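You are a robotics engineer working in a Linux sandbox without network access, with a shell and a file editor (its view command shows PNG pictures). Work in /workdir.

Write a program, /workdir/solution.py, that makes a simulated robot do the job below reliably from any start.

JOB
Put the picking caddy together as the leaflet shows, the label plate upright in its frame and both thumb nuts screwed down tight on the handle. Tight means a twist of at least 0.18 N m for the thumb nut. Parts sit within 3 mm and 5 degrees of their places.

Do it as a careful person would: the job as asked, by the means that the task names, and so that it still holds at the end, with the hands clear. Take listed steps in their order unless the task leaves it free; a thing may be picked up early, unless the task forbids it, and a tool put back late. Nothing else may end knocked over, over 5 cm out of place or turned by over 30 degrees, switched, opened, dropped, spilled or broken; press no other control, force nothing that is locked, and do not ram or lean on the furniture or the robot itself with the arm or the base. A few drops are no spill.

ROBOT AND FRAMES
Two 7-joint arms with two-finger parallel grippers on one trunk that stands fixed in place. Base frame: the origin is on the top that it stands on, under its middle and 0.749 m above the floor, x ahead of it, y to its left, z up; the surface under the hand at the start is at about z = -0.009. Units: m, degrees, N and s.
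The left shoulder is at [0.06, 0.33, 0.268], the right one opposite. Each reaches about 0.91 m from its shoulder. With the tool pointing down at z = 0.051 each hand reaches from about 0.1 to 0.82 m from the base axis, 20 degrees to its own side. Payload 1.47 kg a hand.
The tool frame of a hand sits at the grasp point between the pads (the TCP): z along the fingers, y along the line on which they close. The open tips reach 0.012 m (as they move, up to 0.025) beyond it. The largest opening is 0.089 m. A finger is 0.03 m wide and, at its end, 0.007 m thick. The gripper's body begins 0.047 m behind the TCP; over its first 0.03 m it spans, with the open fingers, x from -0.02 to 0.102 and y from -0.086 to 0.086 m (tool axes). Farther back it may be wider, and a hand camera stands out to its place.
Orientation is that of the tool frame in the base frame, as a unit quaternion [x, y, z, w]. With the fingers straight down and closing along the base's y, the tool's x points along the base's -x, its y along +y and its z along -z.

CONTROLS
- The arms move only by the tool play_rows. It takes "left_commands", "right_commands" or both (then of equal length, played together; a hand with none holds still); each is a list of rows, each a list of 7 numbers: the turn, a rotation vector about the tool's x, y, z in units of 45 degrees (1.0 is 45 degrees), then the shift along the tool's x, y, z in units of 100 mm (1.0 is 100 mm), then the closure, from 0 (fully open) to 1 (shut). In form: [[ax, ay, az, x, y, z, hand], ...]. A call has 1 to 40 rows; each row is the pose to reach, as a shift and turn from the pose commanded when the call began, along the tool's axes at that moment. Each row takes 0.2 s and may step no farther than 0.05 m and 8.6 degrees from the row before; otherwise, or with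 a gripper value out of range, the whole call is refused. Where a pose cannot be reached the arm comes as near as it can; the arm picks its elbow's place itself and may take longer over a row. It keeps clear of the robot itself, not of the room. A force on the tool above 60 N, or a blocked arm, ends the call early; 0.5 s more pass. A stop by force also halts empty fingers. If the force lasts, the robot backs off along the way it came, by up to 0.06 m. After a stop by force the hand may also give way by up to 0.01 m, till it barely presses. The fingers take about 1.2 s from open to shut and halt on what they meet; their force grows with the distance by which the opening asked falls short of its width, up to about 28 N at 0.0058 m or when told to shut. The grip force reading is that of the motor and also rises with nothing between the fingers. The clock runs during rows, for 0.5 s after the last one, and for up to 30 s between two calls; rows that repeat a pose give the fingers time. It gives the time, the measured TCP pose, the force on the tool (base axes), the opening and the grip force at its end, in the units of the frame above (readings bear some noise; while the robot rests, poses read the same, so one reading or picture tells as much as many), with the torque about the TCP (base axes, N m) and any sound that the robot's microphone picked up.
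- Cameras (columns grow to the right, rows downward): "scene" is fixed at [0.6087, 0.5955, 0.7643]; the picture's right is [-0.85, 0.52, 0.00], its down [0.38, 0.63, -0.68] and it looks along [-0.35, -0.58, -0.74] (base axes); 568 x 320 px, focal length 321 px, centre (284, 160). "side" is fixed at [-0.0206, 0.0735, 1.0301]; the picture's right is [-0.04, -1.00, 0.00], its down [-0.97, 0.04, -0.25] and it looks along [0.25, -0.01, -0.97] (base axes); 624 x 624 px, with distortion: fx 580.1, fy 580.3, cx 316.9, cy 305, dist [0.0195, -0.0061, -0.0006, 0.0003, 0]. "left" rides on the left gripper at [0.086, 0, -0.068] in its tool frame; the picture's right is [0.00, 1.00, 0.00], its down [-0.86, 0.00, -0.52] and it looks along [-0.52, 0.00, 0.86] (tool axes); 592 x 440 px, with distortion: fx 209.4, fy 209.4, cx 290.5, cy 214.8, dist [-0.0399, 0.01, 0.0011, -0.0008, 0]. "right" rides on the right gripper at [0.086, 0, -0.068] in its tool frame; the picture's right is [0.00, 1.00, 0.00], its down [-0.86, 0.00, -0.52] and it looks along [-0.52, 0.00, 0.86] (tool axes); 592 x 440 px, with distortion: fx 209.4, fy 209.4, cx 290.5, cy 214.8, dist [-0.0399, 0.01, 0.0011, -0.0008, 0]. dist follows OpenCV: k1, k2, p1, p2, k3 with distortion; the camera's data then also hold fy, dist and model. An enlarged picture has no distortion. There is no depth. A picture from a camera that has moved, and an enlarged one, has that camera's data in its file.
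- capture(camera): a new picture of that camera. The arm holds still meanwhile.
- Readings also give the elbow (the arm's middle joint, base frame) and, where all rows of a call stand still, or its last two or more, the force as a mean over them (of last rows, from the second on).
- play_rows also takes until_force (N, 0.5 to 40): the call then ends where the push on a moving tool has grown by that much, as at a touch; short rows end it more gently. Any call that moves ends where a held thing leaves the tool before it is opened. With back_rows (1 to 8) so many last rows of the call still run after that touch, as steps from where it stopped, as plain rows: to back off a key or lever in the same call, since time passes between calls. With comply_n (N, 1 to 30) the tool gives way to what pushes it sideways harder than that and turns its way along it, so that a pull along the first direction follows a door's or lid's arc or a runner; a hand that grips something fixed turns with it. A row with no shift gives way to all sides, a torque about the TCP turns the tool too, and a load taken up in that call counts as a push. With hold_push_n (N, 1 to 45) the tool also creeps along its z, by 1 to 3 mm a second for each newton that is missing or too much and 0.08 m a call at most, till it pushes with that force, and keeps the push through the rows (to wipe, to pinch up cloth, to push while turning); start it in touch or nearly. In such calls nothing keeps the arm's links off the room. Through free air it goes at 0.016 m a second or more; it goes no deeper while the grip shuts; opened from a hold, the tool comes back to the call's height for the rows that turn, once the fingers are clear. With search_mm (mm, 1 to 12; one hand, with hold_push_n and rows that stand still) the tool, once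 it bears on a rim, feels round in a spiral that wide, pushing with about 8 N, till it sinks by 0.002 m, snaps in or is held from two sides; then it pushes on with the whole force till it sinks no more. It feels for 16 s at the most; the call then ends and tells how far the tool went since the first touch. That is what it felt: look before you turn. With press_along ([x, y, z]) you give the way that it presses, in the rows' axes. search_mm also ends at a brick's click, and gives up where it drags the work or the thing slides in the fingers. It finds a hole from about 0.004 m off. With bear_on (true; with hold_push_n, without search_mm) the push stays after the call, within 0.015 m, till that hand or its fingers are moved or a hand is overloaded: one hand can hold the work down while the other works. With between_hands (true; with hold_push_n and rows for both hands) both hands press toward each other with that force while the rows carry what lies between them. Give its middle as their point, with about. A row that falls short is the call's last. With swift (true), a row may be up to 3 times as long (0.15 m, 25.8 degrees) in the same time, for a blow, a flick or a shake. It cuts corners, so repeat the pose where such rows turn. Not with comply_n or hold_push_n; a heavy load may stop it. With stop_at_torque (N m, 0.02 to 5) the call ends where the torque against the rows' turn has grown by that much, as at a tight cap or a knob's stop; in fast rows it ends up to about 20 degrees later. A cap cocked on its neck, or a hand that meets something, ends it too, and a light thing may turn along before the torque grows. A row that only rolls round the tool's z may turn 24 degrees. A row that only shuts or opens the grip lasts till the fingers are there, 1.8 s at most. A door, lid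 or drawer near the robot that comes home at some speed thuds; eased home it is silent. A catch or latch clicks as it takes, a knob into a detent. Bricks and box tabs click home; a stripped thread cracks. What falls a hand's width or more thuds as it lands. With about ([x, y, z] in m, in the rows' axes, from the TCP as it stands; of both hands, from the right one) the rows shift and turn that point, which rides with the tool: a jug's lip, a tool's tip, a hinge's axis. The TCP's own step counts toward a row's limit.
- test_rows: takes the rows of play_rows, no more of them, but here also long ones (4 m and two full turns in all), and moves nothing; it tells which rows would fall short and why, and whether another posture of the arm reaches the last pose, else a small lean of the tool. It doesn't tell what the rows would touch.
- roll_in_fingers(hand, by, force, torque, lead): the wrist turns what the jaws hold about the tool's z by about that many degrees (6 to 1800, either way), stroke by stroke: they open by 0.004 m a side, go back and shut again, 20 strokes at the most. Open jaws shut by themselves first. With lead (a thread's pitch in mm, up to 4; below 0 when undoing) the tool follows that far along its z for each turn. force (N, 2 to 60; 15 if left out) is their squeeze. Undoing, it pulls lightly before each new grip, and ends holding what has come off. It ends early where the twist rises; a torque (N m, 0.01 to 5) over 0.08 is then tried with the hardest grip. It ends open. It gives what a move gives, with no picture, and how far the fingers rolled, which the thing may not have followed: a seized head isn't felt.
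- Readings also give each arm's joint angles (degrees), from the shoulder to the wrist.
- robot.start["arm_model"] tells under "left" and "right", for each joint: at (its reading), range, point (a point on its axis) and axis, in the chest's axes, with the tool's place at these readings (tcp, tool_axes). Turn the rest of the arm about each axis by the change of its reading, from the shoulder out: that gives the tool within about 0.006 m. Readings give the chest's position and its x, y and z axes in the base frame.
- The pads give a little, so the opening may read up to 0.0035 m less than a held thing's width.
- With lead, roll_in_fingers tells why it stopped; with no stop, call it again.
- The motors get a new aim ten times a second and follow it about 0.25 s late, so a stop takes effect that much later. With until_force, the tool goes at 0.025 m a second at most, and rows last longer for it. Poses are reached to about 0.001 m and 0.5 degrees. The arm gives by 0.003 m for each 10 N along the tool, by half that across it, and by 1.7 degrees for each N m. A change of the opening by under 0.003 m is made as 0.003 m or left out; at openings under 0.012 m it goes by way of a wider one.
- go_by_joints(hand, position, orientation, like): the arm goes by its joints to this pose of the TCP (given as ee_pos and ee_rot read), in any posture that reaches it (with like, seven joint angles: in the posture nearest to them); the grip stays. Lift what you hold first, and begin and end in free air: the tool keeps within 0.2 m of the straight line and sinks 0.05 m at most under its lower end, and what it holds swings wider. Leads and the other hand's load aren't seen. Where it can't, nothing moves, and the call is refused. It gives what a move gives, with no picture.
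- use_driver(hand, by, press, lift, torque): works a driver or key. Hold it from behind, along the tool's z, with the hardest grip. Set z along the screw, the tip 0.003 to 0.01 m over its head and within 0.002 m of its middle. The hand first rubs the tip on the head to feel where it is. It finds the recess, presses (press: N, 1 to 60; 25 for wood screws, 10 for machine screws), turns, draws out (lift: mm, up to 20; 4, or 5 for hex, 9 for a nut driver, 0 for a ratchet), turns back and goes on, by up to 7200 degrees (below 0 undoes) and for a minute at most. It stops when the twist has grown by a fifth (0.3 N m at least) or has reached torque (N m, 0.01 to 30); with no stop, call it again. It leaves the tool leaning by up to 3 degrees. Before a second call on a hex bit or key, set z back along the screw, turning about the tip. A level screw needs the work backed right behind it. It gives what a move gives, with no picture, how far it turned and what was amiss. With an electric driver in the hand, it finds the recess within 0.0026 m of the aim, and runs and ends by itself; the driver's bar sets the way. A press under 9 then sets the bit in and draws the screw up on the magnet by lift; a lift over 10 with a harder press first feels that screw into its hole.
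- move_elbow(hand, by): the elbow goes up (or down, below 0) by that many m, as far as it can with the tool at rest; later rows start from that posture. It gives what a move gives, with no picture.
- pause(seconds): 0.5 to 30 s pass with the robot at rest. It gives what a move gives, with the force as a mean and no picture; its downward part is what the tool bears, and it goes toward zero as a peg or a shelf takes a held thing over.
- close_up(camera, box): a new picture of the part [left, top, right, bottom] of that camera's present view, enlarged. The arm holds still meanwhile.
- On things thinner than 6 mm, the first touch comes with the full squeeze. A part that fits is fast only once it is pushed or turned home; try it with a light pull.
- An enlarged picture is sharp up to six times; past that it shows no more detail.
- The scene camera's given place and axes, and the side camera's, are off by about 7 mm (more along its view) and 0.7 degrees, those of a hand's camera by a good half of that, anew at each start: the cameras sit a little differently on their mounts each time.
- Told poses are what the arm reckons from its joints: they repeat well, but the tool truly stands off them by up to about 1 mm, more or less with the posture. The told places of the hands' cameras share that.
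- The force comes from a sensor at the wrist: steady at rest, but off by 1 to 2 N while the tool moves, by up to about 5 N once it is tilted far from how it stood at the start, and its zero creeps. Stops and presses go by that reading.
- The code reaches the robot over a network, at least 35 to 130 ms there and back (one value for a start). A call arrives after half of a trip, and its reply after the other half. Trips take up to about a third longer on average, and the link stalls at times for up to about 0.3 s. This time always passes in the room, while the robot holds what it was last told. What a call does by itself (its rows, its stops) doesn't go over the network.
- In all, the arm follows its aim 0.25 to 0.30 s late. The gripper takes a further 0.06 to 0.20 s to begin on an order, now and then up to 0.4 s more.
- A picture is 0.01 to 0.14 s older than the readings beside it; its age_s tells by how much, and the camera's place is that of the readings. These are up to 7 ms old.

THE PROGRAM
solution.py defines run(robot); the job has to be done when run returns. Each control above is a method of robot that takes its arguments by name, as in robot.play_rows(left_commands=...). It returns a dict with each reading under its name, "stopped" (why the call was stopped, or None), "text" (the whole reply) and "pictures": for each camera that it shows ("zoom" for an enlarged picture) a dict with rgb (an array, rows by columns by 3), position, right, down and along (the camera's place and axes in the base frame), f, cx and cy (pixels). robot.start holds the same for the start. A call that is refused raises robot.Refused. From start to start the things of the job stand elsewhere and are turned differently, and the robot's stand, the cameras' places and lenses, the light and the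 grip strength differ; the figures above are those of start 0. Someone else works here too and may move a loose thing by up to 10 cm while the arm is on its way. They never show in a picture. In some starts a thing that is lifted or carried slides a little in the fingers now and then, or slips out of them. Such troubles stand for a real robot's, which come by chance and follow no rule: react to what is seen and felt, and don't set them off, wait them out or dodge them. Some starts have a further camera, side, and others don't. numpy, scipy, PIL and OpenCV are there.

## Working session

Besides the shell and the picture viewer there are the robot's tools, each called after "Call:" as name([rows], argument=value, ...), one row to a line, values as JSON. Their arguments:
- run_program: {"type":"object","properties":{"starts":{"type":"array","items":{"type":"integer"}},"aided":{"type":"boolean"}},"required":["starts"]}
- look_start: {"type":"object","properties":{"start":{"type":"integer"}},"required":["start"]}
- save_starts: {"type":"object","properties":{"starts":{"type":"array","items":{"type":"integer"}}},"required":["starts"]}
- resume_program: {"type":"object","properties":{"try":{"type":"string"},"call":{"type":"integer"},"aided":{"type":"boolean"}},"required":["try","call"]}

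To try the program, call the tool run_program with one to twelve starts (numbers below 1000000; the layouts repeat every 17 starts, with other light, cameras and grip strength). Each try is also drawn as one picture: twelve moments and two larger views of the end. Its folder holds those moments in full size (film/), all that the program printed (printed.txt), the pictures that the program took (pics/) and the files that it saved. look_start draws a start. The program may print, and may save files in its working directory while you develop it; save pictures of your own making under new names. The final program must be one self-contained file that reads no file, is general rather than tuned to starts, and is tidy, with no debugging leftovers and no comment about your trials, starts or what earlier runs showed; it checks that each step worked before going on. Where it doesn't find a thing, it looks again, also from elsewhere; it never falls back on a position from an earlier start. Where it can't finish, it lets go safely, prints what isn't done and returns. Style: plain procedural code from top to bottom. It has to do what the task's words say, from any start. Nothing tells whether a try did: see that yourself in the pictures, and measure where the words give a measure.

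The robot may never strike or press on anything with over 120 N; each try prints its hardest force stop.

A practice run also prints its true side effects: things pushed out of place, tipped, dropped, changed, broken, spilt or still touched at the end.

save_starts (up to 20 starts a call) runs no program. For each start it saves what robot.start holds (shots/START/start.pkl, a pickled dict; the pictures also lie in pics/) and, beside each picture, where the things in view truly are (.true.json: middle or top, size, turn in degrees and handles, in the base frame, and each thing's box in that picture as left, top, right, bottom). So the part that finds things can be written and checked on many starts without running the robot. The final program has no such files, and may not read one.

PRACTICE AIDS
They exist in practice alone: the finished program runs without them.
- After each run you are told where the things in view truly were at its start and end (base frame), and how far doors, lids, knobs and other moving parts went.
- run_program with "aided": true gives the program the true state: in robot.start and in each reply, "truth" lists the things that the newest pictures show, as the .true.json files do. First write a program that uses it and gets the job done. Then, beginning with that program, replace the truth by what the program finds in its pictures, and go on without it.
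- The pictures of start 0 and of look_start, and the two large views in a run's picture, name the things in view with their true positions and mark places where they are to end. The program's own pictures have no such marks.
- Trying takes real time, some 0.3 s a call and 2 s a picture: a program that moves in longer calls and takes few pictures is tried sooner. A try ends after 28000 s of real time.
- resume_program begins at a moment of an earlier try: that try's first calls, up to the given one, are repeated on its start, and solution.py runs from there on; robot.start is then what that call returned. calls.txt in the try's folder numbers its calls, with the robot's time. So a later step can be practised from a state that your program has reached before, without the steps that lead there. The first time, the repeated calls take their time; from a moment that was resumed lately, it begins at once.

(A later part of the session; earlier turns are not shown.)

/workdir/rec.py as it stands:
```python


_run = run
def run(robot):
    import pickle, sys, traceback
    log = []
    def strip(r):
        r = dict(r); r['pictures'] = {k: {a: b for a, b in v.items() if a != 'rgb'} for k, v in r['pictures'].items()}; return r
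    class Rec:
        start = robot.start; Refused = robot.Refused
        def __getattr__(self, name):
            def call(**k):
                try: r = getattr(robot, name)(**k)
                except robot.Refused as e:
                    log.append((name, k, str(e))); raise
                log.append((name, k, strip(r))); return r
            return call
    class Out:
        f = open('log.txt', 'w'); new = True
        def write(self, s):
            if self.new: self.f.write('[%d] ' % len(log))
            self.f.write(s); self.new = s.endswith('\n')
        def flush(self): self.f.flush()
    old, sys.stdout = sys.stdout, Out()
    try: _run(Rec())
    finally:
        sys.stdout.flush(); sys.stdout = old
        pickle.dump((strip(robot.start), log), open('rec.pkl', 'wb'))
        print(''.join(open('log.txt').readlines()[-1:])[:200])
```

View /workdir/pics/m.png

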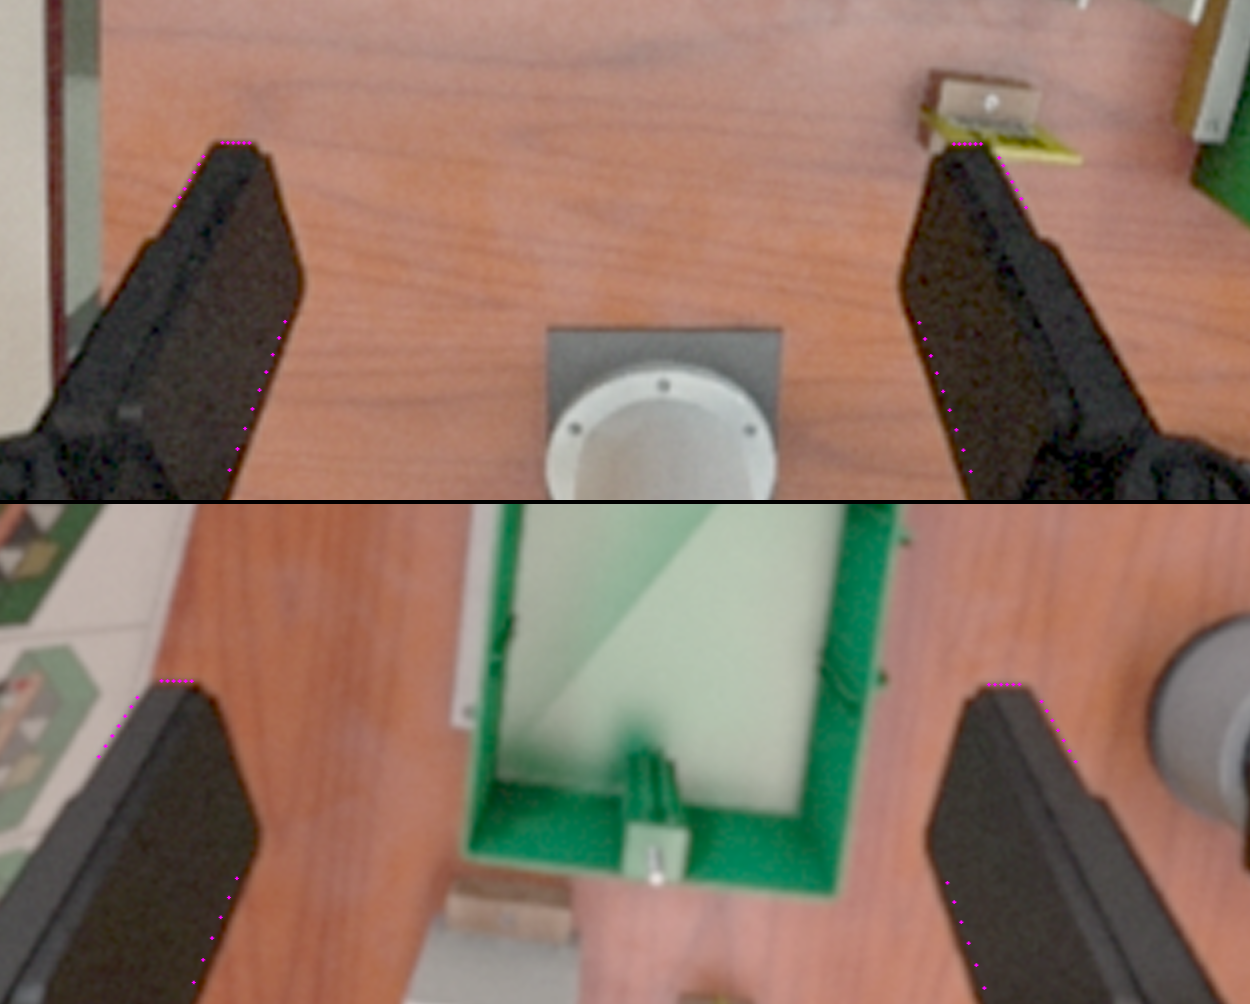

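```bash
cd /workdir && ls && cat build.sh && cat src/10_base.py src/20_shapes.py
```

```text
__pycache__
build.sh
cal.py
dev.py
fix11.pkl
lib0.py
mont.py
orth.py
pics
prog.py
rec.py
runs
shots
solution.py
src
start0
summ.py
t1.py
t2.py
t3.py
cd /workdir; cat src/*.py > prog.py; cat prog.py rec.py > solution.py; python3 -m py_compile solution.py
"""Put the picking caddy together: partition, dividers, label, handle, thumb nuts."""
from itertools import product
from types import SimpleNamespace

import cv2
import numpy as np
from scipy.optimize import least_squares
from scipy.spatial.transform import Rotation

MM = 0.001
HANDS = ("left", "right")
OTHER = {"left": "right", "right": "left"}
SIDE = {"left": 1, "right": -1}
SHOULDER = {"left": np.array([0.06, 0.33]), "right": np.array([0.06, -0.33])}
WIDEST = 0.0888


class Setback(Exception):
    """A step did not come out as it should."""


# ---------------------------------------------------------------- poses (4 x 4 matrices)

def shift(x=0.0, y=0.0, z=0.0):
    pose = np.eye(4)
    pose[:3, 3] = x, y, z
    return pose


def turn(x=0.0, y=0.0, z=0.0):
    """The pose for a rotation vector in degrees."""
    pose = np.eye(4)
    pose[:3, :3] = Rotation.from_rotvec([x, y, z], degrees=True).as_matrix()
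    return pose


def twist(pose):
    """The rotation vector of a pose, in degrees."""
    return Rotation.from_matrix(pose[:3, :3]).as_rotvec(degrees=True)


def inv(pose):
    return np.linalg.inv(pose)


def placed(pose, points):
    return np.asarray(points) @ pose[:3, :3].T + pose[:3, 3]


def heading(pose):
    return np.degrees(np.arctan2(pose[1, 0], pose[0, 0]))


def apart(a, b):
    """Distance and angle between two poses."""
    return np.linalg.norm(a[:3, 3] - b[:3, 3]), np.linalg.norm(twist(inv(a) @ b))


def unit(vectors):
    return vectors / (np.linalg.norm(vectors, axis=-1, keepdims=True) + 1e-12)


DOWN = turn(y=180)
MOUNT = shift(0.087, 0, -0.068) @ turn(y=-31) @ turn(z=90)


# ---------------------------------------------------------------- shapes (entered in mm)
# An edge sample is a row of: point, direction, the normals of its two faces, and a radius
# (for the outline of a round bar about that line). A box is a pose and three half sizes.

X, Y, Z = np.eye(3)


def line(a, b, face=Z, other_face=None, gap=4.0, radius=0.0):
    a, b = np.array(a, float), np.array(b, float)
    count = max(3, round(np.linalg.norm(b - a) / gap))
    faces = np.r_[face, face if other_face is None else other_face]
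    return np.array([np.r_[(a + (b - a) * k / (count + 1)) * MM, unit(b - a), faces, radius * MM]
                     for k in range(1, count + 1)])


def ring(x, y, z, radius, count=16, lobes=0.0):
    angle = np.arange(count) * 2 * np.pi / count + np.array([[0], [1e-3]])
    reach = radius + lobes * np.cos(8 * angle)
    here, ahead = np.stack([x + reach * np.cos(angle), y + reach * np.sin(angle), z + 0 * angle], -1)
    return np.c_[here * MM, unit(ahead - here), np.tile(np.r_[Z, Z, 0], (count, 1))]


def bar(a, b, radius, gap=6.0):
    return np.vstack([line(a, b, Z, -Z, gap, side * radius) for side in (-1, 1)])


def block(length, width, height, chamfer=0.0, gap=4.0):
    """The edges of a block that stands on the origin, less its chamfered lower corners."""
    x, y, edges = length / 2, width / 2, []
    for s in (-1, 1):
        edges += [line((-x, s * y, height), (x, s * y, height), Z, s * Y, gap),
                  line((s * x, -y, height), (s * x, y, height), Z, s * X, gap / 2),
                  line((chamfer - x, s * y, 0), (x - chamfer, s * y, 0), -Z, s * Y, gap)]
        if height > 10:
            edges += [line((e * x, s * y, chamfer), (e * x, s * y, height), e * X, s * Y, gap) for e in (-1, 1)]
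    return np.vstack(edges)


def box(x0, x1, y0, y1, z0, z1):
    low, high = np.array([x0, y0, z0]) * MM, np.array([x1, y1, z1]) * MM
    return shift(*(low + high) / 2), np.abs(high - low) / 2


def moved(pose, boxes):
    return [(pose @ centre, half) for centre, half in boxes]


def tub_edges():
    edges = []
    for s in (-1, 1):
        edges += [line((s * 79.9, -118, 69.6), (s * 79.9, 118, 69.6), -s * X, gap=8),
                  line((-73, s * 124.9, 69.6), (73, s * 124.9, 69.6), -s * Y, gap=8),
                  line((-12, s * 99, 71), (12, s * 99, 71)), ring(0, s * 110, 90, 2.1, 8)]
        edges += [line((e * 12, s * 99, 71), (e * 12, s * 120, 71)) for e in (-1, 1)]
    return np.vstack(edges)


def handle_edges():
    edges = [block(248, 26, 4, gap=10), bar((-36, 0, 56), (36, 0, 56), 8)]
    for s in (-1, 1):
        edges += [ring(s * 110, 0, 4, 3.75), bar((s * 57, 0, 8), (s * 53.5, 0, 40), 7.5)]
    return np.vstack(edges)


def leaflet_edges():
    corners = [(-210, -96, 3), (210, -96, 3), (210, 43, 264), (-210, 43, 264)]
    return np.vstack([line(corners[k - 1], corners[k], Z, -Z, 15) for k in range(4)])


def tip_reach(opening):
    """How far the finger tips stand beyond the TCP, in m."""
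    return np.sqrt(0.055 ** 2 - (opening / 2 - 0.010) ** 2) - 0.030


def hand_boxes(opening):
    """The fingers and the body of a hand, and last its camera and the stalk of that."""
    y, tip, boxes = opening / 2 / MM, tip_reach(opening) / MM, []
    for s in (-1, 1):
        boxes += [box(-15, 15, s * y, s * (y + 6.5), tip - 45, tip),
                  box(-10, 10, s * y, s * (y + 13), tip - 45, tip - 12),
                  box(-14, 14, s * y, s * (y + 18), tip - 62, tip - 38),
                  box(-14, 14, s * (y + 5), s * (y + 31), tip - 75, tip - 48),
                  box(-14, 14, s * (y + 20), s * (52 + 0.78 * y), tip - 88, tip - 58)]
    return boxes + [box(-22, 26, -52, 52, -80, -43), box(-57, 38, -52, 52, -175, -79),
                    box(-50, 50, -50, 50, -290, -175), box(72, 110, -14, 14, -97, -61), box(35, 85, -6, 6, -125, -88)]


def finger_edges():
    """The outline of the fully open fingers, as their own camera sees it."""
    y, tip, edges = WIDEST / 2 / MM, tip_reach(WIDEST) / MM, []
    for s in (-1, 1):
        edges += [line((15, s * (y + 6), tip - 14), (15, s * (y + 6), tip - 3), Z, -Z, 1.5),
                  line((13.9, s * (y + 1), tip - 0.7), (13.9, s * (y + 6), tip - 0.7), Z, -Z, 0.8),
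                  line((-15, s * (y + 1), tip - 30), (-15, s * (y + 1), tip - 4), Z, -Z, 3)]
    return np.vstack(edges)


def plate_shape(length, thickness, height, colour):
    return SimpleNamespace(
        edges=block(length, thickness, height, 5), size=np.array([length, thickness, height]) * MM,
        boxes=[box(-length / 2, length / 2, -thickness / 2, thickness / 2, 0, height)],
        level=height * MM, foot=5 * MM, period=180, colour=colour,
        spots=np.array(list(product(np.linspace(-0.42, 0.42, 7) * length, [0], [height - 2, height - 5]))) * MM)


SHAPES = {
    "tub": SimpleNamespace(
        edges=tub_edges(), level=70 * MM, foot=0, period=180, colour="green",
        boxes=[box(-80, -77, -125, 125, 0, 70), box(77, 80, -125, 125, 0, 70), box(-80, 80, -125, -122, 0, 70),
               box(-80, 80, 122, 125, 0, 70), box(-12, 12, -122, -99, 0, 71), box(-12, 12, 99, 122, 0, 71),
               box(-3, 3, -113, -107, 71, 90), box(-3, 3, 107, 113, 71, 90), box(-87, -80, -35, 35, 30, 64),
               box(-97, -81, -95, 95, 0, 20), box(81, 97, -95, 95, 0, 20),
               box(-50, 50, -142, -126, 0, 20), box(-50, 50, 126, 142, 0, 20)],
        spots=np.array(list(product([-77, 77], range(-110, 111, 44), [62]))
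                       + list(product(range(-66, 67, 44), [-122, 122], [62]))) * MM),
    "leaflet": SimpleNamespace(
        edges=leaflet_edges(), level=3 * MM, foot=0, period=360, colour="light",
        boxes=moved(shift(0, -0.096, 0) @ turn(x=62), [box(-210, 210, 0, 300, -4, 3)])
        + [box(-150, 150, -20, 96, 0, 140)],
        spots=np.array([(x, -96 + 139 * k, 3 + 261 * k) for x, k in product(range(-200, 201, 80), (0.07, 0.5, 0.97))]) * MM),
    "partition": plate_shape(196, 4, 67, "dark"),
    "divider": plate_shape(74, 3, 64, "light"),
    "label": plate_shape(61, 3, 50, "yellow"),
    "handle": SimpleNamespace(
        edges=handle_edges(), level=4 * MM, foot=0, period=180, colour="orange",
        boxes=[box(-124, 124, -13, 13, 0, 4), box(-56, 56, -8, 8, 48, 64), box(-65, -47, -8, 8, 4, 50),
               box(47, 65, -8, 8, 4, 50)],
        spots=np.array(list(product((-119, -98, -80, 80, 98, 119), (-6, 6), [4])) + [(-25, 0, 56), (25, 0, 56)]) * MM),
    "nut": SimpleNamespace(
        edges=np.vstack([ring(0, 0, 14.3, 13.3, 48, 1.0), ring(0, 0, 16, 5.8), ring(0, 0, 16, 3.2)]),
        level=15 * MM, foot=0, period=45, colour="dark", boxes=[box(-13, 13, -13, 13, 0, 14)],
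        spots=ring(0, 0, 15, 9.5, 12)[:, :3]),
}

# The arms' columns and the camera pole, which hide things.
STAND = [box(15, 105, 285, 375, 0, 300), box(15, 105, -375, -285, 0, 300), box(-45, 45, -45, 45, 0, 70),
         box(-90, 90, -30, 30, 70, 120), box(-20, 20, -20, 20, 120, 900)]
```

```bash
cd /workdir && cat src/25_vision.py src/30_motion.py src/90_run.py
```

```text
# ---------------------------------------------------------------- cameras

def distort(points, dist):
    x, y = points[..., 0], points[..., 1]
    r2 = np.minimum(x * x + y * y, 6)
    gain = 1 + r2 * (dist[0] + r2 * (dist[1] + r2 * dist[4]))
    return np.stack([x * gain + 2 * dist[2] * x * y + dist[3] * (r2 + 2 * x * x),
                     y * gain + 2 * dist[3] * x * y + dist[2] * (r2 + 2 * y * y)], -1)


def project(view, points):
    local = (points - view.pose[:3, 3]) @ view.pose[:3, :3]
    flat = np.where(local[..., 2:] > 0.01, local[..., :2] / np.maximum(local[..., 2:], 0.01), 9)
    return distort(np.clip(flat, -9, 9), view.dist) * view.focal + view.centre


def make_view(picture, hand_pose, opening, correction):
    pose = shift(*picture["position"])
    axes = np.column_stack([picture["right"], picture["down"], picture["along"]])
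    pose[:3, :3] = Rotation.from_matrix(axes).as_matrix()
    return SimpleNamespace(
        rgb=picture["rgb"], pose=pose @ correction, tool=hand_pose, opening=opening,
        image=cv2.GaussianBlur(picture["rgb"].astype(np.float32), (0, 0), 0.7),
        focal=np.array([picture["f"], picture.get("fy", picture["f"])]),
        centre=np.array([picture["cx"], picture["cy"]]) - 0.5, dist=picture.get("dist", np.zeros(5)))


def sample(image, pixels):
    grid = pixels.reshape(len(pixels), -1, 2).astype(np.float32)
    values = cv2.remap(image, grid, None, cv2.INTER_LINEAR, borderMode=cv2.BORDER_REPLICATE)
    return values.reshape(pixels.shape[:-1] + image.shape[2:])


def in_sight(view, points, boxes=(), margin=1 * MM):
    """Which points lie in the picture, hidden neither by the hand nor by one of the boxes."""
    pixels = project(view, points)
    seen = np.all((pixels > 3) & (pixels < np.array(view.rgb.shape[1::-1]) - 4), -1)
    own = [(centre, half + margin) for centre, half in moved(view.tool, hand_boxes(view.opening)[:-2])]
    rays, clear = points[seen] - view.pose[:3, 3], True
    for centre, half in own + list(boxes):
        eye = placed(inv(centre), view.pose[:3, 3])[:, None]
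        step = 1 / (centre[:3, :3].T @ rays.T + 1e-12)
        slack = np.abs(step) * half[:, None]
        enter, leave = (-eye * step - slack).max(0), (-eye * step + slack).min(0)
        clear = clear & ((enter > leave) | (enter > 0.99) | (leave < 0))
    seen[seen] = clear
    return seen


# ---------------------------------------------------------------- fitting shapes to pictures

def outline(view, edges, pose, boxes=()):
    """The edge samples that a view shows: their numbers, points, pixels and normals in the picture."""
    points = placed(pose, edges[:, :3])
    along, face, other_face = (edges[:, k:k + 3] @ pose[:3, :3].T for k in (3, 6, 9))
    sight = unit(view.pose[:3, 3] - points)
    points = points + edges[:, 12:] * unit(np.cross(along, sight))
    facing = np.maximum((face * sight).sum(1), (other_face * sight).sum(1)) > 0.01
    index = np.flatnonzero(facing & (np.abs((along * sight).sum(1)) < 0.985) & in_sight(view, points, boxes))
    pixels = project(view, points[index])
    ahead = unit(project(view, points[index] + 1e-4 * along[index]) - pixels)
    return index, points[index], pixels, ahead[:, ::-1] * [-1, 1]


def nearest_steps(view, pixels, normals, reach):
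    """The strongest step in colour within reach of each pixel, along its normal: offset, and strength from 0 to 1."""
    offsets = np.arange(-int(reach.max()) - 3, int(reach.max()) + 4.0)
    grid = (pixels[:, None, None] + offsets[:, None, None] * normals[:, None, None]
            + np.arange(-2.0, 3)[:, None] * (normals[:, ::-1] * [-1, 1])[:, None, None])
    colour = sample(view.image, grid).mean(2)
    step = np.linalg.norm(colour[:, 2:] - colour[:, :-2], axis=-1)
    before, here, after, offsets = step[:, :-2], step[:, 1:-1], step[:, 2:], offsets[2:-2]
    where = offsets + 0.5 * (after - before) / np.maximum(2 * here - before - after, 1e-6)
    strength = here ** 2 / (here ** 2 + (6 + 0.08 * colour[:, 2:-2].mean(-1)) ** 2)
    strength *= (here >= before) & (here > after) & (np.abs(where) <= reach[:, None])
    best = np.argmax(strength * here ** 0.3 * np.exp(-(offsets / reach[:, None]) ** 2), 1)[:, None]
    strength = np.take_along_axis(strength, best, 1)[:, 0]
    return np.where(strength > 0, np.take_along_axis(where, best, 1)[:, 0], 0), strength


def nudged(pose, change):
    """The pose shifted (m) and turned (radians) in its own axes."""
    return pose @ shift(*change[:3]) @ turn(*np.degrees(change[3:]))


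def leeway(x=0.0, y=0.0, z=0.0, about_x=0.0, about_y=0.0, about_z=0.0):
    """How far a pose may be off in its own axes, given in mm and degrees."""
    return np.r_[np.array([x, y, z]) * MM, np.radians([about_x, about_y, about_z])] + 1e-7


def fit(edges, pose, views, play, boxes=(), reaches=(2.0, 1.2, 0.7, 0.5)):
    """Draw a shape's edges onto those in the views. Gives the pose and the share of the outline that is there."""
    start, total, support = pose, np.zeros(6), 0.0
    for reach in reaches:
        slopes, misses, weights, scales = [], [], [], []
        for view in views:
            _, points, pixels, normals = outline(view, edges, pose, boxes)
            if len(points) == 0:
                continue
            depth = (points - view.pose[:3, 3]) @ view.pose[:3, 2]
            span = np.maximum(reach * MM * view.focal[0] / depth, 1.2 + reach)
            miss, strength = nearest_steps(view, pixels, normals, span)
            slope = np.stack([((project(view, points + 1e-5 * axis) - pixels) * normals).sum(1) * 1e5
                              for axis in pose[:3, :3].T], 1)
            slopes.append(np.c_[slope, np.cross(placed(inv(pose), points), slope)])
            misses.append(miss)
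            weights.append(strength)
            scales.append(span / 2)
        if not slopes:
            return pose, 0.0
        slope, miss, strength, scale = (np.concatenate(part) for part in (slopes, misses, weights, scales))
        change = np.zeros(6)
        for slack in (2.0, 1.0, 0.7):
            weight = strength / (1 + ((miss - slope @ change) / (slack * scale)) ** 2) / scale
            normal = slope.T @ (slope * weight[:, None]) + np.diag(play ** -2.0)
            change = np.linalg.solve(normal, slope.T @ (weight * miss) - total / play ** 2)
        total += change
        pose = nudged(start, total)
        support = (strength * np.exp(-((miss - slope @ change) / scale) ** 2)).sum() / (len(miss) + 5)
    return pose, support


# ---------------------------------------------------------------- calibrating a hand camera

def dome_rays(pixels):
    """The directions that the pixels of a stereographic picture of the lower half space stand for."""
    flat = (pixels - 500) / 460
    square = (flat ** 2).sum(-1, keepdims=True)
    return np.concatenate([2 * flat, square - 1], -1) / (1 + square)


def dome_picture(view):
    """A view turned to the base's axes, as local contrast, and the mask of what it shows."""
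    rays = dome_rays(np.stack(np.meshgrid(np.arange(1000.0), np.arange(1000.0)), -1)) + view.pose[:3, 3]
    grey = sample(np.log(view.image.mean(2) + 20), project(view, rays))
    grey = cv2.GaussianBlur(grey, (0, 0), 0.7) - cv2.GaussianBlur(grey, (0, 0), 4)
    grey /= np.sqrt(cv2.GaussianBlur(grey * grey, (0, 0), 8) + 0.03 ** 2)
    mask = cv2.resize(in_sight(view, rays[2::5, 2::5], margin=6 * MM).astype(np.uint8), (1000, 1000))
    return np.clip(128 + 45 * grey, 0, 255).astype(np.uint8), cv2.erode(mask, np.ones((19, 19)))


def common_marks(views):
    """Marks followed through several views: their rays in each camera's axes, and where each is seen."""
    images, masks = zip(*(dome_picture(view) for view in views))
    tracks = []
    for i, view in enumerate(views):
        marks = cv2.goodFeaturesToTrack(images[i], 150, 0.05, 10, mask=masks[i], blockSize=7)[:, 0]
        rays = dome_rays(marks.astype(float))
        guess = view.pose[:3, 3] + rays * view.pose[2, 3] / np.maximum(-rays[:, 2:], 0.4)
        track = np.full((len(marks), len(views), 2), np.nan)
        for j, other in enumerate(views):
            ray = unit(guess - other.pose[:3, 3])
            start = (500 + 460 * ray[:, :2] / (1 - ray[:, 2:])).astype(np.float32)
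            found, ok, _ = cv2.calcOpticalFlowPyrLK(images[i], images[j], marks, start, winSize=(13, 13),
                                                    maxLevel=2, flags=cv2.OPTFLOW_USE_INITIAL_FLOW)
            for k in np.flatnonzero(ok[:, 0] & sample(masks[j], found) & (np.abs(found - 500).max(1) < 490)):
                patches = cv2.getRectSubPix(images[i], (15, 15), marks[k]), cv2.getRectSubPix(images[j], (15, 15), found[k])
                if cv2.matchTemplate(*patches, cv2.TM_CCOEFF_NORMED)[0, 0] > 0.85:
                    track[k, j] = found[k]
        tracks.append(track)
    tracks = np.concatenate(tracks)
    tracks = tracks[np.isfinite(tracks[..., 0]).sum(1) >= 3]
    axes = np.array([view.pose[:3, :3] for view in views])
    return np.einsum("mvi,vij->mvj", dome_rays(np.nan_to_num(tracks)), axes), np.isfinite(tracks[..., 0])


def mount_error(views):
    """How a hand camera truly sits on its mount: turned so that its views agree, shifted so that the fingers fit."""
    rays, seen = common_marks(views)
    poses = np.array([view.pose for view in views])
    prior = np.r_[leeway(5, 5, 8, 0.6, 0.6, 0.6), np.tile(leeway(0.2, 0.2, 0.2, 0.02, 0.02, 0.02), len(views))]

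    def misses(errors):
        errors = errors[:6] + errors[6:].reshape(-1, 6)
        eyes = poses[:, :3, 3] + np.einsum("vij,vj->vi", poses[:, :3, :3], errors[:, :3])
        axes = poses[:, :3, :3] @ Rotation.from_rotvec(errors[:, 3:]).as_matrix()
        sight = np.einsum("vij,mvj->mvi", axes, rays) * seen[..., None]
        spread = np.eye(3) * (seen.sum(1) + 1e-9)[:, None, None] - sight.transpose(0, 2, 1) @ sight
        pull = seen @ eyes - (sight * (sight * eyes).sum(-1, keepdims=True)).sum(1)
        marks = np.linalg.solve(spread, pull[..., None]).transpose(0, 2, 1)
        return (unit(marks - eyes) - sight) * seen[..., None] * views[0].focal[0]

    errors = np.zeros(len(prior))
    for limit in (8, 3, 1.2, 0.7):
        good = np.linalg.norm(misses(errors), axis=-1).max(1) < limit
        rays, seen = rays[good], seen[good]
        errors = least_squares(lambda e: np.r_[2 * misses(e)[seen].ravel(), e / prior], errors,
                               x_scale=prior, loss="soft_l1", max_nfev=6).x
    correction = nudged(np.eye(4), errors[:6])
    told = [inv(view.tool) @ view.pose for view in views]
    mount = shift(*np.mean(told, 0)[:3, 3])
    mount[:3, :3] = Rotation.from_matrix(np.array(told)[:, :3, :3]).mean().as_matrix()
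    inward = [SimpleNamespace(**{**vars(view), "pose": mount @ correction, "tool": shift(z=-1)}) for view in views]
    fingers, support = fit(finger_edges(), np.eye(4), inward, leeway(2, 2, 2))
    print("marks", len(seen), (errors[:3] * 1e3).round(1), np.degrees(errors[3:6]).round(2), "fingers", (fingers[:3, 3] * 1e3).round(2), round(support, 2))  # DEBUG
    return inv(mount) @ inv(fingers) @ mount @ correction if support > 0.3 else correction


# ---------------------------------------------------------------- moving the arms

def tool(job, hand):
    """The measured pose of a hand."""
    pose = shift(*job.reading[hand + "_ee_pos"])
    pose[:3, :3] = Rotation.from_quat(job.reading[hand + "_ee_rot"]).as_matrix()
    return pose


def as_rows(job, hand, poses):
    closure = 1 - job.opening[hand] / WIDEST
    steps = [inv(job.aim[hand]) @ pose for pose in poses]
    return {hand + "_commands": [np.r_[twist(s) / 45, s[:3, 3] * 10, closure].tolist() for s in steps]}


def subdivide(start, path, stride):
    """Cut a path into rows that the robot takes."""
    poses = []
    for end in path:
        distance, angle = apart(start, end)
        count = int(max(distance / stride, angle / 7.5)) + 1
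        for part in np.arange(1, count + 1) / count:
            poses.append(shift(*(end - start)[:3, 3] * part) @ start @ turn(*twist(inv(start) @ end) * part))
        start = end
    return poses


def play(job, hand, poses, **options):
    """Play poses as rows; give the reason for a stop, or None."""
    for first in range(0, len(poses), 22):
        rows = poses[first:first + 22]
        job.reading = job.robot.play_rows(**as_rows(job, hand, rows), **options)
        distance, angle = apart(rows[-1], tool(job, hand))
        followed = not job.reading["stopped"] and distance < 2.5 * MM and angle < 1.5
        job.aim[hand] = rows[-1] if followed else tool(job, hand)
        if job.reading["stopped"]:
            return job.reading["stopped"]
    return None


def follow(job, hand, path, stride=0.035, **options):
    return play(job, hand, subdivide(job.aim[hand], path, stride) + [path[-1]], **options)


def grip(job, hand, opening):
    job.opening[hand] = opening
    play(job, hand, [job.aim[hand]] * 4)


def to_polar(hand, pose):
    """Radius and bearing from the shoulder, height, spin against the bearing, and lean."""
    x, y = pose[:2, 3] - SHOULDER[hand]
    axis = np.cross([0, 0, -1], pose[:3, 2])
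    lean = unit(axis) * np.degrees(np.arctan2(np.linalg.norm(axis), -pose[2, 2]))
    bearing = np.degrees(np.arctan2(y, x))
    spin = (heading(turn(*-lean) @ pose @ DOWN) - bearing) % 360
    return np.array([np.hypot(x, y), bearing, pose[2, 3], spin, lean[0], lean[1]])


def from_polar(hand, polar):
    radius, bearing, height, spin, *lean = polar
    x, y = SHOULDER[hand] + radius * turn(z=bearing)[:2, 0]
    return shift(x, y, height) @ turn(*lean) @ turn(z=spin + bearing) @ DOWN


def arc(hand, start, end):
    """A path round the shoulder on which the wrist stays within its range."""
    a, b = to_polar(hand, start), to_polar(hand, end)
    count = int(max(abs(b[1] - a[1]) / 20, abs(b[3] + b[1] - a[3] - a[1]) / 50)) + 1
    return [from_polar(hand, a + (b - a) * k / count) for k in range(1, count + 1)]


def parked(hand):
    return from_polar(hand, [0.38, 70 * SIDE[hand], 0.32, 180, 0, 0])


def run(robot):
    job = SimpleNamespace(robot=robot, reading=robot.start, opening=dict.fromkeys(HANDS, WIDEST))
    job.aim = {hand: tool(job, hand) for hand in HANDS}
    for hand in HANDS:
        up = shift(z=max(0.32 - job.aim[hand][2, 3], 0.001)) @ job.aim[hand]
        follow(job, hand, [up])
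        print(hand, to_polar(hand, up).round(2), job.reading[hand + '_joint angles'])
        q7 = job.reading[hand + '_joint angles'][6]
        follow(job, hand, [up @ turn(z=q7 * SIDE[hand] / 3)])
        follow(job, hand, arc(hand, job.aim[hand], parked(hand)))
        print(job.reading[hand + '_joint angles'])
        job.reading = robot.move_elbow(hand=hand, by=0.2)
        print(job.reading[hand + '_joint angles'], job.reading['stopped'], apart(job.aim[hand], tool(job, hand)))
    for hand in HANDS:
        side = SIDE[hand]
        for x, y, z, yaw, pitch in [(0.25, 0.62, 0.40, 200, 10), (0.33, 0.50, 0.40, 110, 15), (0.38, 0.42, 0.40, 50, 15), (0.42, 0.36, 0.40, 180, 20), (0.40, 0.28, 0.40, 290, 20),
                                    (0.32, 0.16, 0.40, 270, 25), (0.27, 0.12, 0.42, 200, 0), (0.30, 0.07, 0.40, 120, 20), (0.33, 0.05, 0.40, 20, 15)]:
            pose = shift(x, y * side, z) @ turn(z=yaw * side) @ DOWN @ turn(y=pitch) @ shift(*-MOUNT[:3, 3])
            s = follow(job, hand, arc(hand, job.aim[hand], pose))
            e = inv(pose) @ tool(job, hand)
            print(s, (e[:3, 3] * 1000).round(1), twist(e).round(2), job.reading[hand + '_joint angles'])
            robot.capture(camera=hand)
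        follow(job, hand, arc(hand, job.aim[hand], parked(hand)))
```

```bash
cd /workdir && cat rec.py dev.py t3.py mont.py; ls runs; ls shots/0 shots/0/pics; cat shots/0/pics/000_scene.true.json | head -80
```

```text
_run = run
def run(robot):
    import pickle, sys, traceback
    log = []
    def strip(r):
        r = dict(r); r['pictures'] = {k: {a: b for a, b in v.items() if a != 'rgb'} for k, v in r['pictures'].items()}; return r
    class Rec:
        start = robot.start; Refused = robot.Refused
        def __getattr__(self, name):
            def call(**k):
                try: r = getattr(robot, name)(**k)
                except robot.Refused as e:
                    log.append((name, k, str(e))); raise
                log.append((name, k, strip(r))); return r
            return call
    class Out:
        f = open('log.txt', 'w'); new = True
        def write(self, s):
            if self.new: self.f.write('[%d] ' % len(log))
            self.f.write(s); self.new = s.endswith('\n')
        def flush(self): self.f.flush()
    old, sys.stdout = sys.stdout, Out()
    try: _run(Rec())
    finally:
        sys.stdout.flush(); sys.stdout = old
        pickle.dump((strip(robot.start), log), open('rec.pkl', 'wb'))
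        print(''.join(open('log.txt').readlines()[-1:])[:200])
import sys,pickle,glob,os,time,importlib
import numpy as np, cv2
from PIL import Image
os.system('sh /workdir/build.sh')
import prog; from prog import *
from orth import sheet
np.set_printoptions(suppress=True,linewidth=200,precision=4)
def load(d):
    start,log=pickle.load(open(d+'/rec.pkl','rb'))
    files=sorted((f for f in glob.glob(d+'/pics/*.png') if not os.path.basename(f).startswith('000_')),key=lambda f:int(os.path.basename(f).split('_')[0])); k=0
    for name,a,r in log:
        if isinstance(r,dict):
            for c,p in r['pictures'].items(): p['file']=files[k]; k+=1
    for c,p in start['pictures'].items():
        p['file']=d+'/pics/000_%s.png'%c
        if os.path.exists(p['file']): p['rgb']=np.array(Image.open(p['file']).convert('RGB'))
    return start,log
def pic(p):
    p=dict(p); p['rgb']=np.array(Image.open(p['file']).convert('RGB')); return p
def raw_views(d,corr=None,calls=None):
    start,log=load(d); job=SimpleNamespace(reading=start); out=[]
    for n,(name,a,r) in enumerate(log):
        if not isinstance(r,dict): continue
        if 'left_ee_pos' in r: job.reading=r
        for c,p in r['pictures'].items():
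            h=a['camera']
            if calls is not None and n+1 not in calls: continue
            v=make_view(pic(p),tool(job,h),job.reading[h+'_width'],np.eye(4) if corr is None else corr[h]); v.hand=h; v.call=n+1; v.truth=r.get('truth'); out.append(v)
    return out
def draw(v,items,scale=1,boxes=(),gain=1.3):
    im=cv2.resize((255*(v.rgb/255)**(1/gain)).astype(np.uint8),None,fx=scale,fy=scale,interpolation=cv2.INTER_CUBIC)
    for k,(e,T) in enumerate(items):
        if isinstance(e,str): e=SHAPES[e].edges
        for p in outline(v,e,T,boxes)[2]: cv2.circle(im,tuple(np.round(((p+.5)*scale-.5)*16).astype(int).tolist()),20,[(255,0,255),(0,255,255),(255,0,0)][k%3],-1,cv2.LINE_AA,4)
    cv2.putText(im,str(getattr(v,'call','')),(4,14),0,0.5,(255,255,255),1)
    return im
NAMES={'caddy tub':'tub','long partition':'partition','short divider':'divider','label plate':'label','carry handle':'handle','thumb nut':'nut','leaflet':'leaflet'}
def truth(s):
    import json; out={}
    for f in glob.glob('/workdir/shots/%d/pics/*.true.json'%(s%17)):
        for t in json.load(open(f))['things']:
            n=NAMES[t['name']]; T=shift(*t['centre'][:2],t['foot_top_z'][0])@turn(z=t['yaw'])
            if n=='tub': T=T@turn(z=90)@shift(0.0035)
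            out[n,tuple(t['centre'])]=T
    res={}
    for (n,_),T in out.items(): res.setdefault(n,[]).append(T)
    if 'tub' not in res: res['tub']=[res['partition'][0]@turn(z=90)@shift(-0.1,0.275,-0.005)]
    return res
from dev import *
for d in ['runs/007_start2']+sorted(glob.glob('runs/008_*')):
    V=raw_views(d); t=time.time()
    corr={h:mount_error([v for v in V if v.hand==h]) for h in HANDS}
    pickle.dump(corr,open(d+'/corr.pkl','wb'))
print(time.time()-t)
V=raw_views(d,corr); ims=[]
for v in V[3],V[14]:
    T=v.tool; v.tool=T@shift(z=-1); ims.append(draw(v,[(finger_edges(),T)],4,gain=2)[900:1400,550:1800])
sheet(ims,'pics/m.png')
import sys
from PIL import Image
def mont(files,out,cols=3,scale=1):
    ims=[Image.open(f).convert('RGB') for f in files]
    if scale!=1: ims=[i.resize((int(i.width*scale),int(i.height*scale)),Image.LANCZOS) for i in ims]
    w=max(i.width for i in ims);h=max(i.height for i in ims)
    rows=(len(ims)+cols-1)//cols
    im=Image.new('RGB',(w*min(cols,len(ims)),h*rows))
    for k,i in enumerate(ims): im.paste(i,(k%cols*w,k//cols*h))
    im.save(out)
if __name__=='__main__':
    mont(sys.argv[4:],sys.argv[1],int(sys.argv[2]),float(sys.argv[3]))
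002_start7
003_start0
004_start0
005_start0
006_start11
007_start2
008_start0
008_start1
008_start10
008_start12
008_start15
008_start3
008_start4
008_start5
008_start6
008_start7
008_start8
008_start9
shots/0:
pics
start.pkl

shots/0/pics:
000_left.json
000_left.png
000_left.true.json
000_right.json
000_right.png
000_right.true.json
000_scene.json
000_scene.png
000_scene.true.json
000_side.json
000_side.png
000_side.true.json
{"time_s": 0.0, "things": [{"name": "long partition", "centre": [0.381, -0.175, 0.029], "size": [0.196, 0.014, 0.067], "yaw": -88.0, "tilt": 0, "foot_top_z": [-0.004, 0.063], "box": [207, 113, 237, 161]}, {"name": "short divider", "centre": [0.314, 0.442, 0.028], "size": [0.074, 0.003, 0.064], "yaw": 2.0, "tilt": 0, "foot_top_z": [-0.004, 0.06], "box": [345, 271, 374, 300]}, {"name": "short divider", "centre": [0.316, 0.392, 0.028], "size": [0.074, 0.003, 0.064], "yaw": 2.0, "tilt": 0, "foot_top_z": [-0.004, 0.06], "box": [331, 254, 358, 282]}, {"name": "short divider", "centre": [0.318, 0.343, 0.028], "size": [0.074, 0.003, 0.064], "yaw": 2.0, "tilt": 0, "foot_top_z": [-0.004, 0.06], "box": [318, 238, 344, 266]}, {"name": "short divider", "centre": [0.321, 0.293, 0.028], "size": [0.074, 0.003, 0.064], "yaw": 2.0, "tilt": 0, "foot_top_z": [-0.004, 0.06], "box": [306, 223, 331, 250]}, {"name": "label plate", "centre": [0.208, 0.343, 0.021], "size": [0.061, 0.003, 0.05], "yaw": -88.0, "tilt": 0, "foot_top_z": [-0.004, 0.046], "box": [355, 219, 375, 246]}, {"name": "carry handle", "centre": [0.149, -0.164, 0.023], "size": [0.248, 0.026, 0.064], "yaw": -161.0, "tilt": 0, "foot_top_z": [-0.009, 0.055], "box": [283, 103, 307, 125]}, {"name": "thumb nut", "centre": [0.281, -0.274, -0.001], "size": [0.029, 0.029, 0.016], "yaw": -33.0, "tilt": 0, "foot_top_z":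 [-0.009, 0.007], "box": [233, 113, 240, 120]}, {"name": "thumb nut", "centre": [0.516, -0.152, -0.001], "size": [0.029, 0.029, 0.016], "yaw": -4.0, "tilt": 0, "foot_top_z": [-0.009, 0.007], "box": [182, 158, 192, 167]}, {"name": "leaflet", "centre": [0.565, 0.199, 0.123], "size": [0.42, 0.193, 0.265], "yaw": -72.0, "tilt": 0, "foot_top_z": [-0.009, 0.256], "box": [112, 162, 306, 320]}, {"name": "caddy tub", "centre": [0.265, 0.095, 0.036], "size": [0.25, 0.168, 0.09], "yaw": -88.0, "tilt": 0, "foot_top_z": [-0.009, 0.081], "box": [250, 135, 343, 227]}]}
```

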